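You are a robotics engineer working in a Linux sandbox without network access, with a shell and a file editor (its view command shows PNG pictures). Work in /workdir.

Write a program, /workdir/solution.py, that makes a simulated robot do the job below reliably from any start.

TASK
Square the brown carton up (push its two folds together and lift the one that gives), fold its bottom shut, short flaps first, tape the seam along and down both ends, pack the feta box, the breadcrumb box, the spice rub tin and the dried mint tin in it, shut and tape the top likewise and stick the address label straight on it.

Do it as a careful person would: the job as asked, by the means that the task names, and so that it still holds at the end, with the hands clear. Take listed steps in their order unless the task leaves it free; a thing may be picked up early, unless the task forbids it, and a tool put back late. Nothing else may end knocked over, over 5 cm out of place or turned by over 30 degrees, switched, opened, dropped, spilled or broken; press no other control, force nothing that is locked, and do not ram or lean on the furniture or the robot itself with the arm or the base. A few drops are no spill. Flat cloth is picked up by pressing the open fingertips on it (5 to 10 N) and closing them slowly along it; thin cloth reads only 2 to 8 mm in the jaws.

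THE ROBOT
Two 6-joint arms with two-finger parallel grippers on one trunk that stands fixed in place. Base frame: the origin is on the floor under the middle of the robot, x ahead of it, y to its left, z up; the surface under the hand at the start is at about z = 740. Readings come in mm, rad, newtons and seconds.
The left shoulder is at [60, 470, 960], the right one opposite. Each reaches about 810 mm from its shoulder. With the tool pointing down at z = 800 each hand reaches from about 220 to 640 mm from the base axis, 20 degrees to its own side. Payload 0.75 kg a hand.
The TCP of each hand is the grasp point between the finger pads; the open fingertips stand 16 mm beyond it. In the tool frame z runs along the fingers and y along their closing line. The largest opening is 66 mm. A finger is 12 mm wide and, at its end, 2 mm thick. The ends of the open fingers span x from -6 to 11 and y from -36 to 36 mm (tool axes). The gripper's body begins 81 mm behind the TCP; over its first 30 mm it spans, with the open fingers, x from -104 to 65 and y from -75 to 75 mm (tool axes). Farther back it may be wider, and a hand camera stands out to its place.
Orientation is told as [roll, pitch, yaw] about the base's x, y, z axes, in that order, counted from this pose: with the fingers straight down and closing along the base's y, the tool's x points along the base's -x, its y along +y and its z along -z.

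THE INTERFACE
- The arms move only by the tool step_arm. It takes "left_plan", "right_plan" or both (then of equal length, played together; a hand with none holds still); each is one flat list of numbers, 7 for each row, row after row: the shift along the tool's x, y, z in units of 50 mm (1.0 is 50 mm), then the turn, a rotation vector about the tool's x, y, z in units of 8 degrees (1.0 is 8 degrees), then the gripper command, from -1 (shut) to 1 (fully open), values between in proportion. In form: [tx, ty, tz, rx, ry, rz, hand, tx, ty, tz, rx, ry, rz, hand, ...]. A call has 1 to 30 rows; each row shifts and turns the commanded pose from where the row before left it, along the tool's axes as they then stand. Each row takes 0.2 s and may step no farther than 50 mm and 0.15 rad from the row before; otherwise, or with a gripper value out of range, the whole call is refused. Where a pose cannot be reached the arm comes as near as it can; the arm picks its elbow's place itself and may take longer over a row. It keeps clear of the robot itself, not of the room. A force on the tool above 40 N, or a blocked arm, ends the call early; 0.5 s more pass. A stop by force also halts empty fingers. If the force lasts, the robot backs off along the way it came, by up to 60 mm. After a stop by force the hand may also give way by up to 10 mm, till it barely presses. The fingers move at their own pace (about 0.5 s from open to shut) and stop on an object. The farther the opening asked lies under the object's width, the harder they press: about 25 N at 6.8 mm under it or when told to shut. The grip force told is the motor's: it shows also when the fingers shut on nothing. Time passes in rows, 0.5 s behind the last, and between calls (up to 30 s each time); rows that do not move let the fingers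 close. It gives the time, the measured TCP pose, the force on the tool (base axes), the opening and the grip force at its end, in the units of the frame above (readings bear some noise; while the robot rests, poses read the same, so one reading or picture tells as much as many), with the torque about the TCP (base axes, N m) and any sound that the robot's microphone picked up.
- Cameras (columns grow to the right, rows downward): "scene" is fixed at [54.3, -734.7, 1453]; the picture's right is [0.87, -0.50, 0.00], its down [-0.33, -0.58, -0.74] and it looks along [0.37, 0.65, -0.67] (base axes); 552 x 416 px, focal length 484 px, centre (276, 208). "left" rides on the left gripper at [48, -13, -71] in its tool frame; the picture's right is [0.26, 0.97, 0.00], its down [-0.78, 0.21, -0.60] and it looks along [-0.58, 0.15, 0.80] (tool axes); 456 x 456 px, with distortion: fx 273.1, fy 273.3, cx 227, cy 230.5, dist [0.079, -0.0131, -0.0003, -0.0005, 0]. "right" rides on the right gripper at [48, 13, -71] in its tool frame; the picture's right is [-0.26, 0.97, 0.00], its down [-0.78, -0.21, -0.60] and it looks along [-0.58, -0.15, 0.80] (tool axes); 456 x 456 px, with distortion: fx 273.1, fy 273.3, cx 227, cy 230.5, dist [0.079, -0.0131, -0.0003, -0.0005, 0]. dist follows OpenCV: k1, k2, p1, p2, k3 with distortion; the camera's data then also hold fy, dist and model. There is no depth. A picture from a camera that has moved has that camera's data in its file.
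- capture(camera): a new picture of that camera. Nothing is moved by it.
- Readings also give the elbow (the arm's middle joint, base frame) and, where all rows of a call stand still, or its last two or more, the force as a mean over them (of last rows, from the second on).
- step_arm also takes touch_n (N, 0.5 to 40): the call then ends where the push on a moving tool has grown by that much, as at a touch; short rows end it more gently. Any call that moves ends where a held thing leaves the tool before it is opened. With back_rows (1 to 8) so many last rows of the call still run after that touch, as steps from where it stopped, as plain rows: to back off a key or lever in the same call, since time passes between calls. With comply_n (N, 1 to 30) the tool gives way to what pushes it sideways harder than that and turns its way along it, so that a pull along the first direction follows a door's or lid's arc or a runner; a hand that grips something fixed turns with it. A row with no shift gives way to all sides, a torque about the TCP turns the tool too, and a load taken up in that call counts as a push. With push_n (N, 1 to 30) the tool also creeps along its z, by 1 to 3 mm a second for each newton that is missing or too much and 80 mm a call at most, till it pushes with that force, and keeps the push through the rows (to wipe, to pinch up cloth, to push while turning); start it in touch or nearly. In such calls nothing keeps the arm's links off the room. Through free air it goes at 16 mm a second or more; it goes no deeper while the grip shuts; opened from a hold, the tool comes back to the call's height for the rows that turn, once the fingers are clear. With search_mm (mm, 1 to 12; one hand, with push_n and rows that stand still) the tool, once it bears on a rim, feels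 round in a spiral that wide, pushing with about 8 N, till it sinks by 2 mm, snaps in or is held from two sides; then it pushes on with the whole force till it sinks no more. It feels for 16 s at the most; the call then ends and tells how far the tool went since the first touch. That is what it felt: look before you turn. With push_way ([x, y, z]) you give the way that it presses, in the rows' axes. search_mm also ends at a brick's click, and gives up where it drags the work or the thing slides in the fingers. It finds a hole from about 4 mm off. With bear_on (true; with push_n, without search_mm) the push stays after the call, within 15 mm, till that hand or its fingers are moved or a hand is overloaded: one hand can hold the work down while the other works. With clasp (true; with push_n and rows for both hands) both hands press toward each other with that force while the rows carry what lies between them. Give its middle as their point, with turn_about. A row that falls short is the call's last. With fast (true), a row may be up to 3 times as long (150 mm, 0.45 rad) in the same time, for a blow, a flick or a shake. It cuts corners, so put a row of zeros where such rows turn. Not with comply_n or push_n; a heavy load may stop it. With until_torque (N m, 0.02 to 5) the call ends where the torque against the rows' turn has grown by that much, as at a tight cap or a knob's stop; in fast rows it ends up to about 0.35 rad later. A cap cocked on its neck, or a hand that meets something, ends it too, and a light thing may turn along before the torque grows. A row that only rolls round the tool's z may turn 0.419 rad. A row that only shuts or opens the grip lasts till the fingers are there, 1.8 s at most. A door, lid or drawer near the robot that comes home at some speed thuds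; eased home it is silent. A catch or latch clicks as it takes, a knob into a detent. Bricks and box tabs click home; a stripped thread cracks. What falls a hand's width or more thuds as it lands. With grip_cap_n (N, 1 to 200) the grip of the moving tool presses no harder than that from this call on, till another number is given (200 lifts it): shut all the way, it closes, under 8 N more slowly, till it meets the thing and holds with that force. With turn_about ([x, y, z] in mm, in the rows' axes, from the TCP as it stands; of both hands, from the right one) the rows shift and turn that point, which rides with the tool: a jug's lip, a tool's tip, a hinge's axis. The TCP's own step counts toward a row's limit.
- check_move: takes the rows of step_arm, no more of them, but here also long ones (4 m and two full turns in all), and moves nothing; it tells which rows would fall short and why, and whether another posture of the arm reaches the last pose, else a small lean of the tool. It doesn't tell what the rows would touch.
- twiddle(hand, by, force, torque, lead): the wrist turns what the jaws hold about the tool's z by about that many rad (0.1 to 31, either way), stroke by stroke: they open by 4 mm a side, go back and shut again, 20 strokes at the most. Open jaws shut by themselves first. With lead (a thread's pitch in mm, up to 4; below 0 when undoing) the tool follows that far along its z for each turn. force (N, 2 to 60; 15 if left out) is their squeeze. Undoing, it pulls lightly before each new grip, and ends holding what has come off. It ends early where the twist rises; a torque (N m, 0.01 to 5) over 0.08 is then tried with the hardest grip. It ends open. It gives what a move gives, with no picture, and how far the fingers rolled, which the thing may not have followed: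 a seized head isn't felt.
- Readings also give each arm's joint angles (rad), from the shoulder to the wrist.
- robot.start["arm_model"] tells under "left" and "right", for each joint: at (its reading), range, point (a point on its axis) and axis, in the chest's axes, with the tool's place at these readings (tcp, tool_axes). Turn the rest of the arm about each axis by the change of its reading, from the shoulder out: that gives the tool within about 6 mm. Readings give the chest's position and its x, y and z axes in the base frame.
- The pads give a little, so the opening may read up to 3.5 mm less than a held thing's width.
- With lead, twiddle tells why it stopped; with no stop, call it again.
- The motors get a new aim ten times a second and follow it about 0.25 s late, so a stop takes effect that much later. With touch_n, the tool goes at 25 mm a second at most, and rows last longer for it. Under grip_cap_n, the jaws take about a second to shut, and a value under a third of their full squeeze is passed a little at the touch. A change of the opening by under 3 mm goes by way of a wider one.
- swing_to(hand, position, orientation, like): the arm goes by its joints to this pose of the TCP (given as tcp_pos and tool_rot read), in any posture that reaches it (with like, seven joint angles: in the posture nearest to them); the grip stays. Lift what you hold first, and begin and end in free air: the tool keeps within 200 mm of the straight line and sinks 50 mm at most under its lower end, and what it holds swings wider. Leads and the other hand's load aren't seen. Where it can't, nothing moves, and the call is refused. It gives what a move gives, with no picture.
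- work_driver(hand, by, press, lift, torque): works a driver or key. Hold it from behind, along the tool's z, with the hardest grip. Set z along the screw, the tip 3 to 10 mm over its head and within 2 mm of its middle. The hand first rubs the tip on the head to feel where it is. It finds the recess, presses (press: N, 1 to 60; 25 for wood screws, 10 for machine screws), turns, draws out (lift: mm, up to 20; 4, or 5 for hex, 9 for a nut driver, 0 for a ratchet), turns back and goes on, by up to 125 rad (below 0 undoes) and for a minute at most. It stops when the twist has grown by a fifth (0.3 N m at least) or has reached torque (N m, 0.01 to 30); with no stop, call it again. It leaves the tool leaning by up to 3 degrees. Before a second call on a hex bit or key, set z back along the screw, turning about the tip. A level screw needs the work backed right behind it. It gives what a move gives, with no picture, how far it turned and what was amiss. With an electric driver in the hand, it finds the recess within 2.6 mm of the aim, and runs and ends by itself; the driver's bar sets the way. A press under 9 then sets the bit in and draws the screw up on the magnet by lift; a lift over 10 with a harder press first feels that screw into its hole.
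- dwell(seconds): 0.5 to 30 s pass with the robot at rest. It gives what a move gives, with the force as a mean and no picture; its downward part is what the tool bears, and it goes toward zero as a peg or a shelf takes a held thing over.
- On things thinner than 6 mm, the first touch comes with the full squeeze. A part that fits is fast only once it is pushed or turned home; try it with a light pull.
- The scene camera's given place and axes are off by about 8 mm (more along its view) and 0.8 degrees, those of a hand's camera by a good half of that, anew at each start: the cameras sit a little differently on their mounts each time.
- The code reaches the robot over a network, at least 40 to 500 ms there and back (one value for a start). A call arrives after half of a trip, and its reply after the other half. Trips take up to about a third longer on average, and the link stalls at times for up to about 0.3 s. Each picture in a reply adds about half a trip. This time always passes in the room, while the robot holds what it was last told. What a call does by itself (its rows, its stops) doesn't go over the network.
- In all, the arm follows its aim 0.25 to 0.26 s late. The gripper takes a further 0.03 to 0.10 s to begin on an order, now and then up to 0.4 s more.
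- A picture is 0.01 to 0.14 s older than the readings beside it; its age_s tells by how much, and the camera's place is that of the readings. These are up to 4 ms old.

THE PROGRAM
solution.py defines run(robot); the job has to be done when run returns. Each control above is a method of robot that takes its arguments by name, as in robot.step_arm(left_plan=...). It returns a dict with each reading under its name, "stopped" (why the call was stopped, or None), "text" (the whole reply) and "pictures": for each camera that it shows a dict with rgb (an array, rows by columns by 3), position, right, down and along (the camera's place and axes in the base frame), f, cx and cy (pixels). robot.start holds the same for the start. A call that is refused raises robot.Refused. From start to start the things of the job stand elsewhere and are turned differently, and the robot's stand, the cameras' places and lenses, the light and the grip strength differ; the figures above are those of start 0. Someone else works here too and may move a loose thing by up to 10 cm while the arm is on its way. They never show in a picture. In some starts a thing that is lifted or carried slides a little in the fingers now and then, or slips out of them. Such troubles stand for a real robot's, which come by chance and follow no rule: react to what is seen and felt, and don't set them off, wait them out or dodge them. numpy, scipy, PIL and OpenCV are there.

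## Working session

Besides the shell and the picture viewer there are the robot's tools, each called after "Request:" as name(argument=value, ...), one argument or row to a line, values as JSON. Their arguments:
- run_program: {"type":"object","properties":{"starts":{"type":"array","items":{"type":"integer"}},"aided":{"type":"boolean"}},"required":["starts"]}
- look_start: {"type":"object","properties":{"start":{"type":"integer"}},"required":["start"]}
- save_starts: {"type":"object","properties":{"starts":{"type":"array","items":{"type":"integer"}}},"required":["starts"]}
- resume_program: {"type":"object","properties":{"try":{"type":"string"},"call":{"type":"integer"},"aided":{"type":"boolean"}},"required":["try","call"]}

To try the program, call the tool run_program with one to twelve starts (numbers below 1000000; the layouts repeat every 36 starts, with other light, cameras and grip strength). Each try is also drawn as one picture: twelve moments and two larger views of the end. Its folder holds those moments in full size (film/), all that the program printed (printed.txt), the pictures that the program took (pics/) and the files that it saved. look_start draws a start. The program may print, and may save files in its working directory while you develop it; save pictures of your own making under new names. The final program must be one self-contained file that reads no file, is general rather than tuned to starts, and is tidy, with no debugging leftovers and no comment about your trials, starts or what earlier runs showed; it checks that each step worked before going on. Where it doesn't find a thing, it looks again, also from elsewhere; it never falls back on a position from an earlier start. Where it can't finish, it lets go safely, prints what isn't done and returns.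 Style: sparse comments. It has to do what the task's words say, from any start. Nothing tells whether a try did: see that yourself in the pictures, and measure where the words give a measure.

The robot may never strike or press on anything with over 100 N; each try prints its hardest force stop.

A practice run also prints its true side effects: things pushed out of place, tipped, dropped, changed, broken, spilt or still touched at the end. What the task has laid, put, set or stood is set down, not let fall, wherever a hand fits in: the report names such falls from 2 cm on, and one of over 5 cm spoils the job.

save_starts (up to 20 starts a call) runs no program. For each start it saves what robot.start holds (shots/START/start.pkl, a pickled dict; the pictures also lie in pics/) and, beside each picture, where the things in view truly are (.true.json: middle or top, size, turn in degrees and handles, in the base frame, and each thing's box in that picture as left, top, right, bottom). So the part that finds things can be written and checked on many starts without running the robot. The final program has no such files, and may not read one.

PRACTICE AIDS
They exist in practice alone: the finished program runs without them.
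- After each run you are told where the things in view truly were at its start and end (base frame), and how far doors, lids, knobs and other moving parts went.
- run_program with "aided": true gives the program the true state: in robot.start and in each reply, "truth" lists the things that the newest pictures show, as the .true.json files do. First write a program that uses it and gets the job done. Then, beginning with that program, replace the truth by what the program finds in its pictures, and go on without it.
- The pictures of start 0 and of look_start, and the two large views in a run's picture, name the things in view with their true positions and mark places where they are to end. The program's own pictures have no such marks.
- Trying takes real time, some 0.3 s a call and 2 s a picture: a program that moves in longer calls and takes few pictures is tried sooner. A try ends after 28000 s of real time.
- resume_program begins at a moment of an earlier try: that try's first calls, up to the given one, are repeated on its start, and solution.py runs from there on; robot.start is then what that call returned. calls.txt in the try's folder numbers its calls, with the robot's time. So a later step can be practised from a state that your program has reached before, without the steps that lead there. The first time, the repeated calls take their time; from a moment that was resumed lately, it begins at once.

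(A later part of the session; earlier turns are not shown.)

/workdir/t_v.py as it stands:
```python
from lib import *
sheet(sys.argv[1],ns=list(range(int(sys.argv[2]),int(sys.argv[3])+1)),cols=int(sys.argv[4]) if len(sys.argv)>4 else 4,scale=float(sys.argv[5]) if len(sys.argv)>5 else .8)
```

Request:
run_program(
  starts=[240,243,246,249,251,254,257,260,263,266],
  aided=true,
)

```text
start 240: the program ran to its end; ended at 1692 s after 797 calls; force stops 0; side effects: none; picture: runs/076_start240/film.png
truly, at the start (base frame, mm): brown carton middle [408.0, -134.0, 742.0], turned -70.0 degrees; feta box middle [336.0, 210.0, 766.0], turned -10.0 degrees; brown carton inside top [366.0, -150.0, 823.0], turned -70.0 degrees; breadcrumb box middle [319.0, 115.0, 768.0], turned -10.0 degrees; spice rub tin middle [444.0, 191.0, 767.0], turned -100.0 degrees; dried mint tin middle [427.0, 96.0, 769.0], turned -100.0 degrees; address label middle [593.0, 121.0, 815.0], turned -75.0 degrees; brown carton left bottom flap middle [314.0, -131.0, 748.0], turned to 0.0 degrees (shut 90.0, open 0.0); brown carton front bottom flap middle [322.0, -166.0, 742.0], turned to 0.0 degrees (shut 90.0, open 0.0); brown carton left wall middle [396.0, -101.0, 748.0], turned to 2.0 degrees (shut 90.0, open 0.0); goods board middle [375.0, 154.0, 744.0], turned -100.0 degrees; brown carton back bottom flap middle [377.0, -316.0, 751.0], turned to 0.0 degrees (shut 90.0, open 0.0); brown carton left top flap middle [478.0, -72.0, 748.0], turned to 0.0 degrees (shut 90.0, open 0.0); brown carton back wall middle [462.0, -285.0, 751.0], turned to 178.0 degrees (shut 90.0, open 0.0); brown carton front top flap middle [494.0, -103.0, 742.0], turned to 0.0 degrees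 (shut 90.0, open 0.0); brown carton right bottom flap middle [392.0, -348.0, 745.0], turned to -0.0 degrees (shut 90.0, open 0.0)
truly, at the end (base frame, mm): brown carton middle [468.0, -169.0, 792.0], turned -51.0 degrees; address label middle [379.0, -249.0, 846.0], turned -141.0 degrees; brown carton back top flap middle [374.0, -249.0, 843.0], turned to 90.3 degrees (shut 90.0, open 0.0); brown carton right top flap middle [452.0, -282.0, 839.0], turned to 90.0 degrees (shut 90.0, open 0.0); brown carton back wall middle [342.0, -274.0, 792.0], turned to 91.4 degrees (shut 90.0, open 0.0); brown carton front top flap middle [436.0, -195.0, 843.0], turned to 90.2 degrees (shut 90.0, open 0.0); brown carton right wall middle [478.0, -313.0, 792.0], turned to 88.6 degrees (shut 90.0, open 0.0); brown carton left top flap middle [358.0, -162.0, 839.0], turned to 90.0 degrees (shut 90.0, open 0.0); red tape gun middle [460.0, -541.0, 769.0], turned -22.0 degrees; brown carton left wall middle [332.0, -131.0, 792.0], turned to 88.6 degrees (shut 90.0, open 0.0); goods board middle [375.0, 154.0, 744.0], turned -100.0 degrees
truly, parts that move: brown carton left bottom flap turns from 90 (shut) to 0 (open) degrees: 0 at the start, 0 to 144.2 on the way, 89.8 at the end; brown carton front bottom flap turns from 90 (shut) to 0 (open) degrees: 0 at the start, 0 to 90.3 on the way, 90 at the end; brown carton left wall turns from 90 (shut) to 0 (open) degrees: 2 at the start, 2 to 135 on the way, 88.6 at the end; brown carton back bottom flap turns from 90 (shut) to 0 (open) degrees: 0 at the start, 0 to 90.4 on the way, 90 at the end; brown carton left top flap turns from 90 (shut) to 0 (open) degrees: 0 at the start, 0 to 144.1 on the way, 90 at the end; brown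 carton back wall turns from 90 (shut) to 0 (open) degrees: 178 at the start, 45 to 178 on the way, 91.4 at the end; brown carton front top flap turns from 90 (shut) to 0 (open) degrees: 0 at the start, -101 to 90.3 on the way, 90.2 at the end; brown carton right bottom flap turns from 90 (shut) to 0 (open) degrees: -0 at the start, -0 to 144.4 on the way, 89.8 at the end
45 STOP ['run_route']
Trouble: stopped in row 10 (right hand): the held thing left the tool; the commanded pose is now the measured one
Trouble: the tape gun does not show where it was
569 SOUND ['cross_edge'] snap, rip
571 SOUND ['tear_off'] snap
Trouble: the tape does not run along the seam
677 SOUND ['start_tape'] rip, snap, rip
678 SOUND ['start_tape'] snap, rip
679 SOUND ['cross_edge'] snap, rip, rip
681 SOUND ['tear_off'] snap
Trouble: the tape does not run along the seam
D9@794/1684s

start 243: the program ran to its end; ended at 1139 s after 557 calls; force stops 0; side effects: none; picture: runs/076_start243/film.png
truly, at the start (base frame, mm): brown carton middle [444.0, -98.0, 742.0], turned -106.0 degrees; feta box middle [443.0, 182.0, 766.0], turned -175.0 degrees; brown carton inside top [401.0, -86.0, 823.0], turned -106.0 degrees; breadcrumb box middle [435.0, 277.0, 768.0], turned -175.0 degrees; spice rub tin middle [333.0, 172.0, 767.0], turned 95.0 degrees; dried mint tin middle [325.0, 268.0, 769.0], turned 95.0 degrees; address label middle [579.0, 158.0, 815.0], turned -97.0 degrees; goods board middle [391.0, 226.0, 744.0], turned 95.0 degrees; brown carton back bottom flap middle [313.0, -227.0, 751.0], turned to 0.0 degrees (shut 90.0, open 0.0); brown carton front bottom flap middle [356.0, -73.0, 742.0], turned to 0.0 degrees (shut 90.0, open 0.0); brown carton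 left bottom flap middle [370.0, -41.0, 748.0], turned to 0.0 degrees (shut 90.0, open 0.0); brown carton back wall middle [401.0, -252.0, 751.0], turned to 178.0 degrees (shut 90.0, open 0.0); brown carton right bottom flap middle [307.0, -262.0, 745.0], turned to -0.0 degrees (shut 90.0, open 0.0); brown carton left wall middle [454.0, -64.0, 748.0], turned to 2.0 degrees (shut 90.0, open 0.0); brown carton right wall middle [391.0, -286.0, 745.0], turned to 2.0 degrees (shut 90.0, open 0.0); label feeder middle [604.0, 155.0, 777.0], turned -97.0 degrees
truly, at the end (base frame, mm): brown carton middle [445.0, -168.0, 792.0], turned -54.0 degrees; address label middle [349.0, -238.0, 845.0], turned -142.0 degrees; brown carton right top flap middle [425.0, -280.0, 839.0], turned to 90.0 degrees (shut 90.0, open 0.0); brown carton back top flap middle [348.0, -244.0, 843.0], turned to 90.2 degrees (shut 90.0, open 0.0); brown carton front top flap middle [412.0, -192.0, 843.0], turned to 90.2 degrees (shut 90.0, open 0.0); brown carton right wall middle [449.0, -312.0, 792.0], turned to 88.7 degrees (shut 90.0, open 0.0); brown carton back wall middle [315.0, -268.0, 792.0], turned to 91.3 degrees (shut 90.0, open 0.0); brown carton left top flap middle [335.0, -156.0, 839.0], turned to 90.0 degrees (shut 90.0, open 0.0); red tape gun middle [461.0, -493.0, 769.0], turned 14.0 degrees; goods board middle [391.0, 226.0, 744.0], turned 95.0 degrees; brown carton left wall middle [311.0, -124.0, 792.0], turned to 88.7 degrees (shut 90.0, open 0.0)
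truly, parts that move: brown carton back bottom flap turns from 90 (shut) to 0 (open) degrees: 0 at the start, 0 to 90.3 on the way, 90 at the end; brown carton front bottom flap turns from 90 (shut) to 0 (open) degrees: 0 at the start, 0 to 90.3 on the way, 90 at the end; brown carton left bottom flap turns from 90 (shut) to 0 (open) degrees: 0 at the start, 0 to 144.6 on the way, 89.8 at the end; brown carton back wall turns from 90 (shut) to 0 (open) degrees: 178 at the start, 45 to 178 on the way, 91.3 at the end; brown carton right bottom flap turns from 90 (shut) to 0 (open) degrees: -0 at the start, -0 to 143.9 on the way, 89.8 at the end; brown carton left wall turns from 90 (shut) to 0 (open) degrees: 2 at the start, 2 to 135 on the way, 88.7 at the end; brown carton right wall turns from 90 (shut) to 0 (open) degrees: 2 at the start, 2 to 135 on the way, 88.7 at the end; brown carton right top flap turns from 90 (shut) to 0 (open) degrees: -0 at the start, -0 to 144 on the way, 90 at the end
Trouble: the spice rub tin does not show where it was
D9@554/1131s

start 246: the program ran to its end; ended at 1180 s after 557 calls; force stops 0; side effects: none; picture: runs/076_start246/film.png
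truly, at the start (base frame, mm): brown carton middle [454.0, -149.0, 742.0], turned -106.0 degrees; feta box middle [483.0, 81.0, 766.0], turned -174.0 degrees; brown carton inside top [411.0, -137.0, 823.0], turned -106.0 degrees; breadcrumb box middle [473.0, 176.0, 768.0], turned -174.0 degrees; spice rub tin middle [374.0, 69.0, 767.0], turned 96.0 degrees; dried mint tin middle [364.0, 164.0, 769.0], turned 96.0 degrees; address label middle [617.0, 82.0, 815.0], turned -106.0 degrees; goods board middle [430.0, 123.0, 744.0], turned 96.0 degrees; brown carton back bottom flap middle [323.0, -278.0, 751.0], turned to 0.0 degrees (shut 90.0, open 0.0); brown carton front bottom flap middle [366.0, -124.0, 742.0], turned to 0.0 degrees (shut 90.0, open 0.0); brown carton back wall middle [411.0, -303.0, 751.0], turned to 178.0 degrees (shut 90.0, open 0.0); brown carton left bottom flap middle [379.0, -91.0, 748.0], turned to 0.0 degrees (shut 90.0, open 0.0); brown carton right bottom flap middle [317.0, -313.0, 745.0], turned to -0.0 degrees (shut 90.0, open 0.0); brown carton left wall middle [464.0, -115.0, 748.0], turned to 2.0 degrees (shut 90.0, open 0.0); brown carton right wall middle [401.0, -337.0, 745.0], turned to 2.0 degrees (shut 90.0, open 0.0); brown carton back top flap middle [499.0, -328.0, 751.0], turned to 0.0 degrees (shut 90.0, open 0.0)
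truly, at the end (base frame, mm): brown carton middle [455.0, -173.0, 792.0], turned -55.0 degrees; address label middle [360.0, -242.0, 845.0], turned -144.0 degrees; brown carton right top flap middle [433.0, -284.0, 839.0], turned to 90.0 degrees (shut 90.0, open 0.0); brown carton back top flap middle [357.0, -247.0, 843.0], turned to 90.3 degrees (shut 90.0, open 0.0); brown carton front top flap middle [422.0, -196.0, 843.0], turned to 90.2 degrees (shut 90.0, open 0.0); brown carton right wall middle [457.0, -317.0, 792.0], turned to 88.8 degrees (shut 90.0, open 0.0); brown carton back wall middle [324.0, -270.0, 792.0], turned to 91.2 degrees (shut 90.0, open 0.0); brown carton left top flap middle [346.0, -159.0, 839.0], turned to 90.0 degrees (shut 90.0, open 0.0); red tape gun middle [487.0, -497.0, 769.0], turned -2.0 degrees; brown carton left wall middle [322.0, -126.0, 792.0], turned to 88.8 degrees (shut 90.0, open 0.0); goods board middle [430.0, 123.0, 744.0], turned 96.0 degrees
truly, parts that move: brown carton back bottom flap turns from 90 (shut) to 0 (open) degrees: 0 at the start, 0 to 90.3 on the way, 90 at the end; brown carton front bottom flap turns from 90 (shut) to 0 (open) degrees: 0 at the start, -0.1 to 90.4 on the way, 90 at the end; brown carton back wall turns from 90 (shut) to 0 (open) degrees: 178 at the start, 45 to 178 on the way, 91.2 at the end; brown carton left bottom flap turns from 90 (shut) to 0 (open) degrees: 0 at the start, 0 to 144 on the way, 89.8 at the end; brown carton right bottom flap turns from 90 (shut) to 0 (open) degrees: -0 at the start, -0 to 143.7 on the way, 89.8 at the end; brown carton left wall turns from 90 (shut) to 0 (open) degrees: 2 at the start, 2 to 135 on the way, 88.8 at the end; brown carton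 right wall turns from 90 (shut) to 0 (open) degrees: 2 at the start, 2 to 135 on the way, 88.8 at the end; brown carton back top flap turns from 90 (shut) to 0 (open) degrees: 0 at the start, -90.6 to 90.3 on the way, 90.3 at the end
D9@554/1172s

start 249: the program ran to its end; ended at 1303 s after 575 calls; force stops 0; side effects: none; picture: runs/076_start249/film.png
truly, at the start (base frame, mm): brown carton middle [423.0, -78.0, 742.0], turned -64.0 degrees; feta box middle [340.0, 174.0, 766.0], turned 84.0 degrees; brown carton inside top [383.0, -98.0, 823.0], turned -64.0 degrees; breadcrumb box middle [436.0, 165.0, 768.0], turned 84.0 degrees; spice rub tin middle [351.0, 284.0, 767.0], turned -6.0 degrees; dried mint tin middle [446.0, 274.0, 769.0], turned -6.0 degrees; address label middle [588.0, 173.0, 815.0], turned -70.0 degrees; brown carton left bottom flap middle [329.0, -86.0, 748.0], turned to 0.0 degrees (shut 90.0, open 0.0); brown carton front bottom flap middle [341.0, -119.0, 742.0], turned to 0.0 degrees (shut 90.0, open 0.0); goods board middle [393.0, 217.0, 744.0], turned -6.0 degrees; brown carton left wall middle [407.0, -47.0, 748.0], turned to 2.0 degrees (shut 90.0, open 0.0); brown carton left top flap middle [485.0, -8.0, 748.0], turned to 0.0 degrees (shut 90.0, open 0.0); label feeder middle [613.0, 182.0, 777.0], turned -70.0 degrees; brown carton back bottom flap middle [412.0, -262.0, 751.0], turned to 0.0 degrees (shut 90.0, open 0.0); brown carton front top flap middle [504.0, -38.0, 742.0], turned to 0.0 degrees (shut 90.0, open 0.0); brown carton back wall middle [493.0, -222.0, 751.0], turned to 178.0 degrees (shut 90.0, open 0.0)
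truly, at the end (base frame, mm): brown carton middle [455.0, -168.0, 792.0], turned -52.0 degrees; address label middle [364.0, -242.0, 845.0], turned -141.0 degrees; brown carton right top flap middle [437.0, -280.0, 839.0], turned to 90.0 degrees (shut 90.0, open 0.0); brown carton back top flap middle [360.0, -246.0, 843.0], turned to 90.3 degrees (shut 90.0, open 0.0); brown carton front top flap middle [423.0, -193.0, 843.0], turned to 90.2 degrees (shut 90.0, open 0.0); brown carton back wall middle [327.0, -271.0, 792.0], turned to 91.4 degrees (shut 90.0, open 0.0); brown carton right wall middle [462.0, -312.0, 792.0], turned to 88.6 degrees (shut 90.0, open 0.0); brown carton left top flap middle [345.0, -159.0, 839.0], turned to 90.0 degrees (shut 90.0, open 0.0); red tape gun middle [425.0, -472.0, 769.0], turned -26.0 degrees; goods board middle [393.0, 217.0, 744.0], turned -6.0 degrees; brown carton left wall middle [320.0, -127.0, 792.0], turned to 88.6 degrees (shut 90.0, open 0.0)
truly, parts that move: brown carton left bottom flap turns from 90 (shut) to 0 (open) degrees: 0 at the start, 0 to 144.2 on the way, 89.8 at the end; brown carton front bottom flap turns from 90 (shut) to 0 (open) degrees: 0 at the start, 0 to 90.4 on the way, 90 at the end; brown carton left wall turns from 90 (shut) to 0 (open) degrees: 2 at the start, 2 to 135.1 on the way, 88.6 at the end; brown carton left top flap turns from 90 (shut) to 0 (open) degrees: 0 at the start, 0 to 144.1 on the way, 90 at the end; brown carton back bottom flap turns from 90 (shut) to 0 (open) degrees: 0 at the start, 0 to 90.4 on the way, 90 at the end; brown carton front top flap turns from 90 (shut) to 0 (open) degrees: 0 at the start, -95.3 to 90.3 on the way, 90.2 at the end; brown carton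 back wall turns from 90 (shut) to 0 (open) degrees: 178 at the start, 45 to 178 on the way, 91.4 at the end; brown carton back top flap turns from 90 (shut) to 0 (open) degrees: 0 at the start, -89.1 to 90.3 on the way, 90.3 at the end
Trouble: the load has left the hand
D9@572/1293s

start 251: the program ran to its end; ended at 1068 s after 531 calls; force stops 0; side effects: none; picture: runs/076_start251/film.png
truly, at the start (base frame, mm): brown carton middle [418.0, -191.0, 742.0], turned -91.0 degrees; feta box middle [420.0, 38.0, 766.0], turned -177.0 degrees; brown carton inside top [374.0, -191.0, 823.0], turned -91.0 degrees; breadcrumb box middle [415.0, 133.0, 768.0], turned -177.0 degrees; spice rub tin middle [310.0, 32.0, 767.0], turned 93.0 degrees; dried mint tin middle [305.0, 128.0, 769.0], turned 93.0 degrees; address label middle [539.0, 48.0, 815.0], turned -83.0 degrees; goods board middle [370.0, 83.0, 744.0], turned 93.0 degrees; brown carton back bottom flap middle [324.0, -350.0, 751.0], turned to 0.0 degrees (shut 90.0, open 0.0); brown carton back wall middle [416.0, -351.0, 751.0], turned to 178.0 degrees (shut 90.0, open 0.0); brown carton front bottom flap middle [327.0, -190.0, 742.0], turned to 0.0 degrees (shut 90.0, open 0.0); brown carton left bottom flap middle [331.0, -155.0, 748.0], turned to 0.0 degrees (shut 90.0, open 0.0); brown carton left wall middle [419.0, -156.0, 748.0], turned to 2.0 degrees (shut 90.0, open 0.0); brown carton back top flap middle [507.0, -353.0, 751.0], turned to 0.0 degrees (shut 90.0, open 0.0); brown carton front top flap middle [510.0, -193.0, 742.0], turned to 0.0 degrees (shut 90.0, open 0.0); label feeder middle [565.0, 51.0, 777.0], turned -83.0 degrees
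truly, at the end (base frame, mm): brown carton middle [463.0, -168.0, 792.0], turned -53.0 degrees; address label middle [369.0, -242.0, 845.0], turned -142.0 degrees; brown carton right top flap middle [444.0, -280.0, 839.0], turned to 90.0 degrees (shut 90.0, open 0.0); brown carton back top flap middle [367.0, -245.0, 843.0], turned to 90.2 degrees (shut 90.0, open 0.0); brown carton back wall middle [334.0, -269.0, 792.0], turned to 91.4 degrees (shut 90.0, open 0.0); brown carton front top flap middle [430.0, -192.0, 843.0], turned to 90.2 degrees (shut 90.0, open 0.0); brown carton right wall middle [469.0, -312.0, 792.0], turned to 88.6 degrees (shut 90.0, open 0.0); brown carton left top flap middle [353.0, -157.0, 839.0], turned to 90.0 degrees (shut 90.0, open 0.0); brown carton left wall middle [328.0, -125.0, 792.0], turned to 88.6 degrees (shut 90.0, open 0.0); red tape gun middle [426.0, -646.0, 769.0], turned -4.0 degrees; carton leaflet middle [722.0, -327.0, 873.0], turned -82.0 degrees
truly, parts that move: brown carton back bottom flap turns from 90 (shut) to 0 (open) degrees: 0 at the start, 0 to 90.3 on the way, 90 at the end; brown carton back wall turns from 90 (shut) to 0 (open) degrees: 178 at the start, 45 to 178 on the way, 91.4 at the end; brown carton front bottom flap turns from 90 (shut) to 0 (open) degrees: 0 at the start, 0 to 90.3 on the way, 90 at the end; brown carton left bottom flap turns from 90 (shut) to 0 (open) degrees: 0 at the start, 0 to 143.8 on the way, 89.8 at the end; brown carton left wall turns from 90 (shut) to 0 (open) degrees: 2 at the start, 2 to 135.1 on the way, 88.6 at the end; brown carton back top flap turns from 90 (shut) to 0 (open) degrees: 0 at the start, -91.4 to 90.3 on the way, 90.2 at the end; brown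 carton front top flap turns from 90 (shut) to 0 (open) degrees: 0 at the start, -95.1 to 90.3 on the way, 90.2 at the end; brown carton left top flap turns from 90 (shut) to 0 (open) degrees: 0 at the start, 0 to 144 on the way, 90 at the end
D9@528/1061s

start 254: the program ran to its end; ended at 781 s after 351 calls; force stops 0; side effects: kit rub is still touched; picture: runs/076_start254/film.png
truly, at the start (base frame, mm): brown carton middle [451.0, -222.0, 742.0], turned -92.0 degrees; feta box middle [296.0, 18.0, 766.0], turned 81.0 degrees; brown carton inside top [406.0, -221.0, 823.0], turned -92.0 degrees; breadcrumb box middle [390.0, 2.0, 768.0], turned 81.0 degrees; spice rub tin middle [314.0, 126.0, 767.0], turned -9.0 degrees; dried mint tin middle [409.0, 110.0, 769.0], turned -9.0 degrees; address label middle [581.0, -40.0, 815.0], turned -90.0 degrees; brown carton back wall middle [445.0, -382.0, 751.0], turned to 178.0 degrees (shut 90.0, open 0.0); brown carton back bottom flap middle [354.0, -379.0, 751.0], turned to 0.0 degrees (shut 90.0, open 0.0); brown carton right wall middle [444.0, -417.0, 745.0], turned to 2.0 degrees (shut 90.0, open 0.0); brown carton right bottom flap middle [356.0, -414.0, 745.0], turned to -0.0 degrees (shut 90.0, open 0.0); brown carton front bottom flap middle [360.0, -219.0, 742.0], turned to 0.0 degrees (shut 90.0, open 0.0); brown carton left wall middle [452.0, -187.0, 748.0], turned to 2.0 degrees (shut 90.0, open 0.0); brown carton left bottom flap middle [365.0, -184.0, 748.0], turned to 0.0 degrees (shut 90.0, open 0.0); brown carton back top flap middle [536.0, -385.0, 751.0], turned to 0.0 degrees (shut 90.0, open 0.0); brown carton right top flap middle [531.0, -420.0, 745.0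], turned to -0.0 degrees (shut 90.0, open 0.0)
truly, at the end (base frame, mm): brown carton middle [447.0, -171.0, 792.0], turned -52.0 degrees; feta box middle [355.0, -241.0, 762.0], turned 38.0 degrees; breadcrumb box middle [356.0, -243.0, 800.0], turned 38.0 degrees; spice rub tin middle [362.0, -389.0, 1081.0], turned -41.0 degrees; dried mint tin middle [409.0, 110.0, 769.0], turned -9.0 degrees; address label middle [581.0, -40.0, 815.0], turned -90.0 degrees; brown carton right top flap middle [455.0, -315.0, 880.0], turned to 0.0 degrees (shut 90.0, open 0.0); brown carton back top flap middle [295.0, -292.0, 869.0], turned to -49.8 degrees (shut 90.0, open 0.0); brown carton right wall middle [455.0, -315.0, 792.0], turned to 88.7 degrees (shut 90.0, open 0.0); brown carton back wall middle [320.0, -273.0, 792.0], turned to 91.3 degrees (shut 90.0, open 0.0); brown carton left top flap middle [312.0, -130.0, 880.0], turned to 0.0 degrees (shut 90.0, open 0.0); brown carton front top flap middle [474.0, -150.0, 866.0], turned to -55.9 degrees (shut 90.0, open 0.0); brown carton right bottom flap middle [429.0, -283.0, 746.0], turned to 89.8 degrees (shut 90.0, open 0.0); brown carton back bottom flap middle [352.0, -249.0, 742.0], turned to 90.0 degrees (shut 90.0, open 0.0); brown carton left wall middle [312.0, -130.0, 792.0], turned to 88.7 degrees (shut 90.0, open 0.0); brown carton front bottom flap middle [415.0, -196.0, 742.0], turned to 90.1 degrees (shut 90.0, open 0.0)
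truly, parts that move: brown carton back wall turns from 90 (shut) to 0 (open) degrees: 178 at the start, 45 to 178 on the way, 91.3 at the end; brown carton back bottom flap turns from 90 (shut) to 0 (open) degrees: 0 at the start, -1.5 to 90.3 on the way, 90 at the end; brown carton right wall turns from 90 (shut) to 0 (open) degrees: 2 at the start, 2 to 135 on the way, 88.7 at the end; brown carton right bottom flap turns from 90 (shut) to 0 (open) degrees: -0 at the start, -0 to 143.8 on the way, 89.8 at the end; brown carton front bottom flap turns from 90 (shut) to 0 (open) degrees: 0 at the start, 0 to 90.3 on the way, 90.1 at the end; brown carton left wall turns from 90 (shut) to 0 (open) degrees: 2 at the start, 2 to 135 on the way, 88.7 at the end; brown carton left bottom flap turns from 90 (shut) to 0 (open) degrees: 0 at the start, 0 to 144.6 on the way, 89.8 at the end; brown carton back top flap turns from 90 (shut) to 0 (open) degrees: 0 at the start, -86.7 to 1.2 on the way, -49.8 at the end
Trouble: the spice rub tin does not show where it was
Trouble: the right arm finds no room to work
345 STOP ['run_route']
345 FAILED left hand out of reach, approached as far as the arm can: row 15 (row 15: the arm would meet the other arm; short by 4.0 mm and 0.0 rad) ['fill', 'pack_all', 'pack', 'inspect', 'lookouts', 'point_camera', 'travel', 'run_route', 'play', 'call', 'call', 'call']
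346 STOP ['run_route']

start 257: the program ran to its end; ended at 857 s after 431 calls; force stops 0; side effects: kit mint is still touched; kit mint was dropped, not set down; picture: runs/076_start257/film.png
truly, at the start (base frame, mm): brown carton middle [465.0, -120.0, 742.0], turned -101.0 degrees; feta box middle [337.0, 256.0, 766.0], turned 3.0 degrees; brown carton inside top [421.0, -112.0, 823.0], turned -101.0 degrees; breadcrumb box middle [342.0, 160.0, 768.0], turned 3.0 degrees; spice rub tin middle [447.0, 261.0, 767.0], turned -87.0 degrees; dried mint tin middle [452.0, 165.0, 769.0], turned -87.0 degrees; address label middle [580.0, 163.0, 815.0], turned -69.0 degrees; brown carton front bottom flap middle [375.0, -102.0, 742.0], turned to 0.0 degrees (shut 90.0, open 0.0); brown carton left bottom flap middle [386.0, -69.0, 748.0], turned to 0.0 degrees (shut 90.0, open 0.0); brown carton back bottom flap middle [344.0, -259.0, 751.0], turned to 0.0 degrees (shut 90.0, open 0.0); brown carton left wall middle [472.0, -86.0, 748.0], turned to 2.0 degrees (shut 90.0, open 0.0); brown carton back wall middle [434.0, -277.0, 751.0], turned to 178.0 degrees (shut 90.0, open 0.0); goods board middle [388.0, 210.0, 744.0], turned -87.0 degrees; brown carton front top flap middle [554.0, -138.0, 742.0], turned to 0.0 degrees (shut 90.0, open 0.0); brown carton left top flap middle [557.0, -103.0, 748.0], turned to 0.0 degrees (shut 90.0, open 0.0); brown carton back top flap middle [523.0, -295.0, 751.0], turned to 0.0 degrees (shut 90.0, open 0.0)
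truly, at the end (base frame, mm): brown carton middle [443.0, -171.0, 792.0], turned -54.0 degrees; feta box middle [351.0, -239.0, 762.0], turned 37.0 degrees; brown carton inside top [376.0, -219.0, 748.0], turned -54.0 degrees; breadcrumb box middle [351.0, -239.0, 800.0], turned 36.0 degrees; spice rub tin middle [415.0, -190.0, 763.0], turned -50.0 degrees; address label middle [580.0, 163.0, 815.0], turned -69.0 degrees; brown carton right top flap middle [446.0, -315.0, 880.0], turned to 0.0 degrees (shut 90.0, open 0.0); brown carton back top flap middle [288.0, -288.0, 869.0], turned to -49.7 degrees (shut 90.0, open 0.0); brown carton right wall middle [446.0, -315.0, 792.0], turned to 88.5 degrees (shut 90.0, open 0.0); brown carton back wall middle [313.0, -270.0, 792.0], turned to 91.5 degrees (shut 90.0, open 0.0); brown carton left top flap middle [309.0, -126.0, 880.0], turned to -0.0 degrees (shut 90.0, open 0.0); brown carton front top flap middle [470.0, -151.0, 865.0], turned to -56.6 degrees (shut 90.0, open 0.0); brown carton right bottom flap middle [422.0, -283.0, 746.0], turned to 89.9 degrees (shut 90.0, open 0.0); brown carton back bottom flap middle [346.0, -246.0, 742.0], turned to 90.1 degrees (shut 90.0, open 0.0); goods board middle [388.0, 210.0, 744.0], turned -87.0 degrees; brown carton left wall middle [309.0, -126.0, 792.0], turned to 88.5 degrees (shut 90.0, open 0.0)
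truly, parts that move: brown carton front bottom flap turns from 90 (shut) to 0 (open) degrees: 0 at the start, 0 to 90.3 on the way, 90.1 at the end; brown carton left bottom flap turns from 90 (shut) to 0 (open) degrees: 0 at the start, 0 to 144.7 on the way, 89.9 at the end; brown carton back bottom flap turns from 90 (shut) to 0 (open) degrees: 0 at the start, 0 to 90.3 on the way, 90.1 at the end; brown carton left wall turns from 90 (shut) to 0 (open) degrees: 2 at the start, 2 to 135 on the way, 88.5 at the end; brown carton back wall turns from 90 (shut) to 0 (open) degrees: 178 at the start, 45 to 178 on the way, 91.5 at the end; brown carton front top flap turns from 90 (shut) to 0 (open) degrees: 0 at the start, -97.5 to 1 on the way, -56.6 at the end; brown carton left top flap turns from 90 (shut) to 0 (open) degrees: 0 at the start, 0 to 0 on the way, -0 at the end; brown carton back top flap turns from 90 (shut) to 0 (open) degrees: 0 at the start, -86.3 to 1.3 on the way, -49.7 at the end
405 STOP ['pick_up']
405 SOUND ['pick_up'] thud
Trouble: stopped in row 4 (right hand): the held thing left the tool; the commanded pose is now the measured one
428 FAILED the dried mint tin is not in sight ['fill', 'pack_all', 'pack', 'find_again', 'inspect']

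start 260: the program ran to its end; ended at 1292 s after 622 calls; force stops 0; side effects: none; picture: runs/076_start260/film.png
truly, at the start (base frame, mm): brown carton middle [498.0, -216.0, 742.0], turned -104.0 degrees; feta box middle [431.0, 212.0, 766.0], turned -94.0 degrees; brown carton inside top [454.0, -205.0, 823.0], turned -104.0 degrees; breadcrumb box middle [335.0, 218.0, 768.0], turned -94.0 degrees; spice rub tin middle [424.0, 102.0, 767.0], turned 176.0 degrees; dried mint tin middle [328.0, 108.0, 769.0], turned 176.0 degrees; address label middle [570.0, 53.0, 815.0], turned -60.0 degrees; goods board middle [380.0, 167.0, 744.0], turned 176.0 degrees; brown carton left bottom flap middle [421.0, -161.0, 748.0], turned to 0.0 degrees (shut 90.0, open 0.0); brown carton front bottom flap middle [409.0, -194.0, 742.0], turned to 0.0 degrees (shut 90.0, open 0.0); label feeder middle [592.0, 66.0, 777.0], turned -60.0 degrees; brown carton left wall middle [506.0, -182.0, 748.0], turned to 2.0 degrees (shut 90.0, open 0.0); brown carton back bottom flap middle [371.0, -349.0, 751.0], turned to 0.0 degrees (shut 90.0, open 0.0); brown carton right bottom flap middle [367.0, -384.0, 745.0], turned to -0.0 degrees (shut 90.0, open 0.0); brown carton back wall middle [460.0, -371.0, 751.0], turned to 178.0 degrees (shut 90.0, open 0.0); brown carton left top flap middle [591.0, -202.0, 748.0], turned to 0.0 degrees (shut 90.0, open 0.0)
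truly, at the end (base frame, mm): brown carton middle [467.0, -176.0, 792.0], turned -54.0 degrees; address label middle [430.0, -202.0, 845.0], turned -148.0 degrees; brown carton right top flap middle [445.0, -287.0, 839.0], turned to 90.0 degrees (shut 90.0, open 0.0); brown carton back top flap middle [369.0, -250.0, 843.0], turned to 90.0 degrees (shut 90.0, open 0.0); brown carton front top flap middle [434.0, -200.0, 843.0], turned to 90.3 degrees (shut 90.0, open 0.0); brown carton back wall middle [336.0, -274.0, 792.0], turned to 91.3 degrees (shut 90.0, open 0.0); brown carton right wall middle [469.0, -320.0, 792.0], turned to 88.7 degrees (shut 90.0, open 0.0); brown carton left top flap middle [357.0, -163.0, 839.0], turned to 90.0 degrees (shut 90.0, open 0.0); red tape gun middle [459.0, -555.0, 769.0], turned -8.0 degrees; brown carton left wall middle [333.0, -130.0, 792.0], turned to 88.7 degrees (shut 90.0, open 0.0); goods board middle [380.0, 167.0, 744.0], turned 176.0 degrees
truly, parts that move: brown carton left bottom flap turns from 90 (shut) to 0 (open) degrees: 0 at the start, 0 to 144.1 on the way, 89.8 at the end; brown carton front bottom flap turns from 90 (shut) to 0 (open) degrees: 0 at the start, -0.1 to 90.3 on the way, 90 at the end; brown carton left wall turns from 90 (shut) to 0 (open) degrees: 2 at the start, 2 to 135 on the way, 88.7 at the end; brown carton back bottom flap turns from 90 (shut) to 0 (open) degrees: 0 at the start, 0 to 90.3 on the way, 90 at the end; brown carton right bottom flap turns from 90 (shut) to 0 (open) degrees: -0 at the start, -0 to 144.2 on the way, 89.8 at the end; brown carton back wall turns from 90 (shut) to 0 (open) degrees: 178 at the start, 45 to 178 on the way, 91.3 at the end; brown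 carton left top flap turns from 90 (shut) to 0 (open) degrees: 0 at the start, 0 to 143.9 on the way, 90 at the end; brown carton right wall turns from 90 (shut) to 0 (open) degrees: 2 at the start, 2 to 135 on the way, 88.7 at the end
457 SOUND ['cross_edge'] snap, rip
459 SOUND ['tear_off'] snap
Trouble: the tape does not run along the seam
501 SOUND ['cross_edge'] snap, rip
503 SOUND ['tear_off'] snap
Trouble: the tape does not run along the seam
D9@619/1285s

start 263: the program ran to its end; ended at 1090 s after 583 calls; force stops 0; side effects: none; picture: runs/076_start263/film.png
truly, at the start (base frame, mm): brown carton middle [384.0, -212.0, 742.0], turned -4.0 degrees; feta box middle [335.0, 109.0, 766.0], turned -3.0 degrees; brown carton inside top [381.0, -257.0, 823.0], turned -4.0 degrees; breadcrumb box middle [330.0, 14.0, 768.0], turned -3.0 degrees; spice rub tin middle [445.0, 103.0, 767.0], turned -93.0 degrees; dried mint tin middle [439.0, 7.0, 769.0], turned -93.0 degrees; address label middle [576.0, 25.0, 815.0], turned -92.0 degrees; goods board middle [380.0, 59.0, 744.0], turned -93.0 degrees; brown carton left top flap middle [354.0, -123.0, 748.0], turned to 0.0 degrees (shut 90.0, open 0.0); brown carton front top flap middle [390.0, -121.0, 742.0], turned to 0.0 degrees (shut 90.0, open 0.0); brown carton left bottom flap middle [343.0, -297.0, 748.0], turned to 0.0 degrees (shut 90.0, open 0.0); brown carton left wall middle [349.0, -210.0, 748.0], turned to 2.0 degrees (shut 90.0, open 0.0); brown carton front bottom flap middle [378.0, -304.0, 742.0], turned to 0.0 degrees (shut 90.0, open 0.0); label feeder middle [602.0, 24.0, 777.0], turned -92.0 degrees; brown carton back top flap middle [549.0, -132.0,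 751.0], turned to 0.0 degrees (shut 90.0, open 0.0); brown carton back bottom flap middle [537.0, -314.0, 751.0], turned to 0.0 degrees (shut 90.0, open 0.0)
truly, at the end (base frame, mm): brown carton middle [448.0, -169.0, 792.0], turned -53.0 degrees; address label middle [352.0, -242.0, 845.0], turned -143.0 degrees; brown carton right top flap middle [429.0, -281.0, 839.0], turned to 90.0 degrees (shut 90.0, open 0.0); brown carton back top flap middle [352.0, -245.0, 843.0], turned to 90.3 degrees (shut 90.0, open 0.0); brown carton front top flap middle [416.0, -194.0, 843.0], turned to 90.2 degrees (shut 90.0, open 0.0); brown carton right wall middle [454.0, -313.0, 792.0], turned to 88.8 degrees (shut 90.0, open 0.0); brown carton back wall middle [319.0, -270.0, 792.0], turned to 91.2 degrees (shut 90.0, open 0.0); brown carton left top flap middle [338.0, -158.0, 839.0], turned to 90.0 degrees (shut 90.0, open 0.0); brown carton left wall middle [313.0, -126.0, 792.0], turned to 88.8 degrees (shut 90.0, open 0.0); red tape gun middle [480.0, -633.0, 769.0], turned -16.0 degrees
truly, parts that move: brown carton left top flap turns from 90 (shut) to 0 (open) degrees: 0 at the start, 0 to 143.8 on the way, 90 at the end; brown carton front top flap turns from 90 (shut) to 0 (open) degrees: 0 at the start, -94 to 90.3 on the way, 90.2 at the end; brown carton left bottom flap turns from 90 (shut) to 0 (open) degrees: 0 at the start, 0 to 143.4 on the way, 89.8 at the end; brown carton left wall turns from 90 (shut) to 0 (open) degrees: 2 at the start, 2 to 135.1 on the way, 88.8 at the end; brown carton front bottom flap turns from 90 (shut) to 0 (open) degrees: 0 at the start, 0 to 90.3 on the way, 90 at the end; brown carton back top flap turns from 90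 (shut) to 0 (open) degrees: 0 at the start, -88.6 to 90.3 on the way, 90.3 at the end; brown carton back bottom flap turns from 90 (shut) to 0 (open) degrees: 0 at the start, -2.9 to 90.3 on the way, 90 at the end; brown carton back wall turns from 90 (shut) to 0 (open) degrees: 178 at the start, 45 to 178 on the way, 91.2 at the end
D9@580/1084s

start 266: the program ran to its end; ended at 1194 s after 556 calls; force stops 0; side effects: none; picture: runs/076_start266/film.png
truly, at the start (base frame, mm): brown carton middle [392.0, -130.0, 742.0], turned -102.0 degrees; feta box middle [423.0, 110.0, 766.0], turned -173.0 degrees; brown carton inside top [348.0, -121.0, 823.0], turned -102.0 degrees; breadcrumb box middle [411.0, 205.0, 768.0], turned -173.0 degrees; spice rub tin middle [314.0, 96.0, 767.0], turned 97.0 degrees; dried mint tin middle [302.0, 191.0, 769.0], turned 97.0 degrees; address label middle [588.0, 146.0, 815.0], turned -53.0 degrees; brown carton left bottom flap middle [314.0, -77.0, 748.0], turned to 0.0 degrees (shut 90.0, open 0.0); brown carton front bottom flap middle [303.0, -111.0, 742.0], turned to -0.0 degrees (shut 90.0, open 0.0); brown carton left wall middle [399.0, -96.0, 748.0], turned to 2.0 degrees (shut 90.0, open 0.0); brown carton back bottom flap middle [269.0, -267.0, 751.0], turned to 0.0 degrees (shut 90.0, open 0.0); brown carton left top flap middle [485.0, -114.0, 748.0], turned to 0.0 degrees (shut 90.0, open 0.0); brown carton back wall middle [358.0, -286.0, 751.0], turned to 178.0 degrees (shut 90.0, open 0.0); brown carton front top flap middle [481.0, -149.0, 742.0], turned to 0.0 degrees (shut 90.0, open 0.0); goods board middle [369.0, 151.0, 744.0], turned 97.0 degrees; brown carton right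 bottom flap middle [265.0, -302.0, 745.0], turned to -0.0 degrees (shut 90.0, open 0.0)
truly, at the end (base frame, mm): brown carton middle [462.0, -172.0, 792.0], turned -55.0 degrees; address label middle [422.0, -197.0, 845.0], turned -144.0 degrees; brown carton right top flap middle [439.0, -284.0, 839.0], turned to 90.0 degrees (shut 90.0, open 0.0); brown carton back top flap middle [363.0, -246.0, 843.0], turned to 89.9 degrees (shut 90.0, open 0.0); brown carton front top flap middle [428.0, -196.0, 843.0], turned to 90.3 degrees (shut 90.0, open 0.0); brown carton right wall middle [463.0, -317.0, 792.0], turned to 88.7 degrees (shut 90.0, open 0.0); brown carton back wall middle [330.0, -270.0, 792.0], turned to 91.3 degrees (shut 90.0, open 0.0); brown carton left top flap middle [352.0, -158.0, 839.0], turned to 90.0 degrees (shut 90.0, open 0.0); red tape gun middle [442.0, -478.0, 769.0], turned -16.0 degrees; brown carton left wall middle [328.0, -126.0, 792.0], turned to 88.7 degrees (shut 90.0, open 0.0); goods board middle [369.0, 151.0, 744.0], turned 97.0 degrees
truly, parts that move: brown carton left bottom flap turns from 90 (shut) to 0 (open) degrees: 0 at the start, 0 to 145 on the way, 89.8 at the end; brown carton front bottom flap turns from 90 (shut) to 0 (open) degrees: -0 at the start, -0 to 90.3 on the way, 90 at the end; brown carton left wall turns from 90 (shut) to 0 (open) degrees: 2 at the start, 2 to 135 on the way, 88.7 at the end; brown carton back bottom flap turns from 90 (shut) to 0 (open) degrees: 0 at the start, 0 to 90.4 on the way, 90 at the end; brown carton left top flap turns from 90 (shut) to 0 (open) degrees: 0 at the start, 0 to 144.5 on the way, 90 at the end; brown carton back wall turns from 90 (shut) to 0 (open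) degrees: 178 at the start, 45 to 178 on the way, 91.3 at the end; brown carton front top flap turns from 90 (shut) to 0 (open) degrees: 0 at the start, -96 to 90.3 on the way, 90.3 at the end; brown carton right bottom flap turns from 90 (shut) to 0 (open) degrees: -0 at the start, -0 to 143.5 on the way, 89.8 at the end
D9@553/1186s
```

```bash
cd /workdir; python3 lg.py 076_start254 322 352 | cut -c1-170; python3 lg.py 076_start257 396 432 | cut -c1-170; python3 t_v.py 076_start257 396 431 5 0.75; cat src/main.py
```

```text
323 withdraw 8 t=730 | [ 361  388 1077] e[-1  0 -1] F[ 5 -2  0] 66 | [294  11 904] e[-1 -1 -4] F[ 2  0 -5] 66 
324 run_route 23 t=735 | [264 105 886] e[2 2 3] F[ 0 -2  3] 66 | [294  12 908] e[-0  0 -0] F[ 1  2 -4] 66 
327 run_route 2 t=738 | [260 102 884] e[-0  1  1] F[-2  5  2] 66 | [294  12 908] e[-0  0  0] F[ 2  2 -3] 66 
328 run_route 3 t=739 | [260 102 884] e[-0  1  2] F[-1  5  2] 66 | [331 -13 927] e[-1 -1 -1] F[ 0  0 -4] 66 
331 run_route 11 t=743 | [260 101 885] e[-0 -0  2] F[-1  3  1] 66 | [ 281 -287 1147] e[ 2 -2 -2] F[4 4 4] 66 
332 run_route 12 t=746 | [ 287  -36 1107] e[-1  5  1] F[-7 13 -9] 66 | [ 280 -288 1146] e[ 2 -3 -3] F[5 3 3] 66 
335 run_route 15 t=752 | [ 362  386 1077] e[ 0 -2 -1] F[ 9 -3  3] 66 | [ 280 -288 1146] e[ 1 -3 -3] F[2 3 2] 66 
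336 run_route 14 t=756 | [ 361  387 1076] e[-0 -1 -2] F[ 7 -3  2] 66 | [362  33 862] e[1 1 4] F[ -6 -11  -1] 66 
338 pick_up 3 t=757 | [ 360  387 1076] e[-1 -1 -2] F[ 6 -2  3] 66 | [362  34 806] e[ 1 -0  2] F[2 1 4] 66 
339 pick_up 1 t=759 | [ 360  387 1076] e[-1 -1 -2] F[ 6 -2  1] 66 | [361  35 804] e[-0  1 -0] F[2 2 3] 66 
341 pick_up 4 t=761 | [ 360  387 1075] e[-1 -1 -2] F[ 5 -2  2] 66 | [360  32 767] e[-1 -1 -1] F[1 1 2] 66 
342 pick_up 2 t=762 | [ 360  387 1076] e[-2 -1 -2] F[ 5 -2  1] 66 | [361  32 765] e[-1 -1 -3] F[-3 -3  4] 52 
343 pick_up 4 t=764 | [ 360  387 1076] e[-2 -1 -2] F[ 6 -1  1] 66 | [359  33 837] e[-2 -0 -1] F[-0  1 -6] 52 
345 run_route 16 t=768 | [ 284  -39 1109] e[0 0 0] F[-5 14 -8] 66 | [360  33 841] e[0 0 0] F[ 1  2 -5] 52 
346 run_route 6 t=769 | [ 284  -40 1110] e[0 0 0] F[-5 12 -6] 66 | [362  34 842] e[0 0 0] F[ 6  9 -3] 52 
348 run_route 18 t=774 | [ 364  386 1077] e[ 2 -1 -1] F[ 9 -3  4] 66 | [362  34 844] e[0 0 2] F[ 5  8 -2] 52 
349 run_route 0 t=775 | [ 361  389 1076] e[-1  1 -2] F[-3  2 -5] 66 | [362  34 844] e[0 0 2] F[ 5  7 -3] 52 
350 run_route 18 t=780 | [ 361  388 1077] e[-1  1 -1] F[-3  0 -4] 66 | [ 358 -392 1087] e[-4 -5 11] F[6 3 2] 52 
351 run_route 0 t=781 | [ 361  388 1077] e[-0  0 -1] F[-3  1 -3] 66 | [ 359 -389 1079] e[-2 -1  3] F[-6 -2 -6] 52 
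396 run_route 18 t=795 | [ 358  387 1081] e[-4 -3 -1] F[ 7 -2  2] 66 | [298  13 860] e[-1 -0  6] F[2 2 2] 66 
398 pick_up 4 t=797 | [ 358  387 1081] e[-4 -3 -1] F[ 6 -2  2] 66 | [295  18 804] e[-2  1  4] F[2 2 3] 66 
399 pick_up 1 t=798 | [ 357  387 1082] e[-5 -2 -0] F[ 7 -2  1] 66 | [295  16 799] e[-2 -1 -1] F[-0  1  3] 66 
400 pick_up 1 t=799 | [ 357  388 1082] e[-5 -2 -1] F[ 5 -1  1] 66 | [296  16 799] e[-1 -1 -1] F[-3 -5  1] 66 
401 pick_up 1 t=800 | [ 357  388 1082] e[-5 -2 -1] F[ 5 -2  1] 66 | [297  16 800] e[ 1 -1 -1] F[ -4 -10   1] 66 
403 pick_up 4 t=802 | [ 357  388 1082] e[-5 -2 -1] F[ 4 -2  1] 66 | [299  15 766] e[ 3 -1  2] F[1 2 2] 66 
404 pick_up 2 t=804 | [ 357  388 1082] e[-5 -2  0] F[ 4 -2  0] 66 | [299  14 764] e[ 2 -2  0] F[-0 -3  6] 48 
405 pick_up 4 t=806 | [ 356  388 1082] e[0 0 0] F[ 1 -1  1] 66 | [299  17 837] e[0 0 0] F[2 3 0] 0 thud
407 run_route 11 t=809 | [250 108 900] e[ 4 -4  4] F[ 3 -2  4] 66 | [299  16 836] e[-0 -1 -1] F[0 2 1] 0 
408 run_route 0 t=810 | [248 110 898] e[ 2 -2  1] F[ 2 -5  0] 66 | [299  16 838] e[-0 -0  0] F[1 1 1] 0 
409 run_route 4 t=812 | [248 110 898] e[ 2 -2  1] F[ 2 -6 -0] 66 | [273 -28 937] e[ 0  0 10] F[ 6 10  0] 66 
410 run_route 0 t=813 | [247 111 897] e[ 1 -2  1] F[ 2 -5  0] 66 | [272 -28 937] e[-1  0  9] F[-2 -4 -0] 66 
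413 run_route 12 t=817 | [221  65 907] e[ 2  1 -2] F[-3  9 -1] 66 | [272 -28 936] e[-1  0  8] F[-3 -3 -0] 66 
415 run_route 15 t=822 | [ 388  161 1184] e[ 2 -2 -1] F[-6  4 -2] 66 | [273 -28 936] e[0 0 8] F[-2 -3 -0] 66 
416 run_route 0 t=823 | [ 379  102 1137] e[ 0  0 -2] F[-6  4 -2] 66 | [273 -28 936] e[0 0 8] F[-2 -3  0] 66 
417 run_route 11 t=826 | [339 118 901] e[ 2 -1  4] F[ 1 -1  4] 66 | [273 -28 935] e[0 0 7] F[-1 -2  0] 66 
419 run_route 8 t=829 | [ 423   60 1009] e[-2 -1  1] F[ 7 -7 -2] 66 | [273 -28 935] e[0 0 7] F[-1 -2  1] 66 
420 run_route 0 t=831 | [ 437  121 1002] e[-0 -0  1] F[ 6 -7 -2] 66 | [273 -28 935] e[0 0 7] F[-2 -1  0] 66 
421 run_route 8 t=833 | [266 206 929] e[ 2 -1  1] F[ 6 -7 -1] 66 | [273 -28 935] e[-0  0  7] F[-0 -2  1] 66 
423 run_route 23 t=840 | [295   5 869] e[3 2 3] F[-4  6  2] 66 | [273 -28 934] e[-0  0  7] F[ 0 -2  1] 66 
425 run_route 23 t=846 | [397  69 928] e[-2  2 -0] F[-1  1 -5] 66 | [273 -28 933] e[-0  0  6] F[-1 -2  1] 66 
427 run_route 6 t=849 | [398  69 929] e[-2  2  1] F[ 1  1 -4] 66 | [205 -33 929] e[1 1 1] F[4 9 0] 66 
430 run_route 12 t=854 | [ 364  390 1082] e[3 0 0] F[ 8 -3  4] 66 | [205 -34 929] e[1 1 1] F[ 4  7 -0] 66 
431 run_route 15 t=857 | [ 363  391 1082] e[ 1  2 -0] F[ 7 -3  2] 66 | [ 361 -388 1081] e[-1  2  1] F[ 2  2 -2] 66 
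class Job:
    def __init__(self, rig):
        self.rig, self.sleeve, self.box, self.goods, self.gun, self.label = rig, None, None, [], None, None

    def look_round(self):
        self.sleeve, self.goods, self.gun, self.label = survey(self.rig)

    def square(self):
        bring_gun(self.rig, self.gun, ASIDE)
        square_up(self.rig, self.sleeve)

    def stand(self):
        self.box = stand_up(self.rig, self.sleeve)

    def fold(self):
        fold_flaps(self.rig, self.box)

    def tape(self):
        tape_seam(self.rig, self.box, self.gun)

    def turn(self):
        self.box = turn_over(self.rig, self.box)
        open_wide(self.rig, self.box)

    def fill(self):
        pack_all(self.rig, self.box, self.goods)

    def address(self):
        stick_label(self.rig, self.box, self.label)

    def steps(self):
        return [('finding the things', self.look_round), ('squaring the carton up', self.square), ('standing it bottom up', self.stand),
                ('folding the bottom', self.fold), ('taping the bottom', self.tape), ('turning the carton over', self.turn),
                ('packing the goods', self.fill), ('folding the top', self.fold), ('taping the top', self.tape),
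                ('sticking the label on', self.address)]

    def clear_hands(self):
        rig = self.rig
        for arm in rig.arms.values():
            thing = arm.load and arm.load.thing
            with contextlib.suppress(Failed):
                if isinstance(thing, Gun):
                    lay_gun_down(rig, thing, thing.home)
                elif isinstance(thing, Item):
                    set_down(rig, arm, thing, thing.foot, thing.turn, thing.grip)
        back_off(rig)
        for arm in rig.arms.values():
            with contextlib.suppress(Failed):
                rig.travel(arm, PARKED)


def run(robot):
    job = Job(Rig(robot))
    steps = job.steps()
    try:
        while steps:
            steps[0][1]()
            steps.pop(0)
    except Exception as reason:
        print(f'Stopped because {reason}. Not done: {", ".join(name for name, _ in steps)}.')
    job.clear_hands()
```

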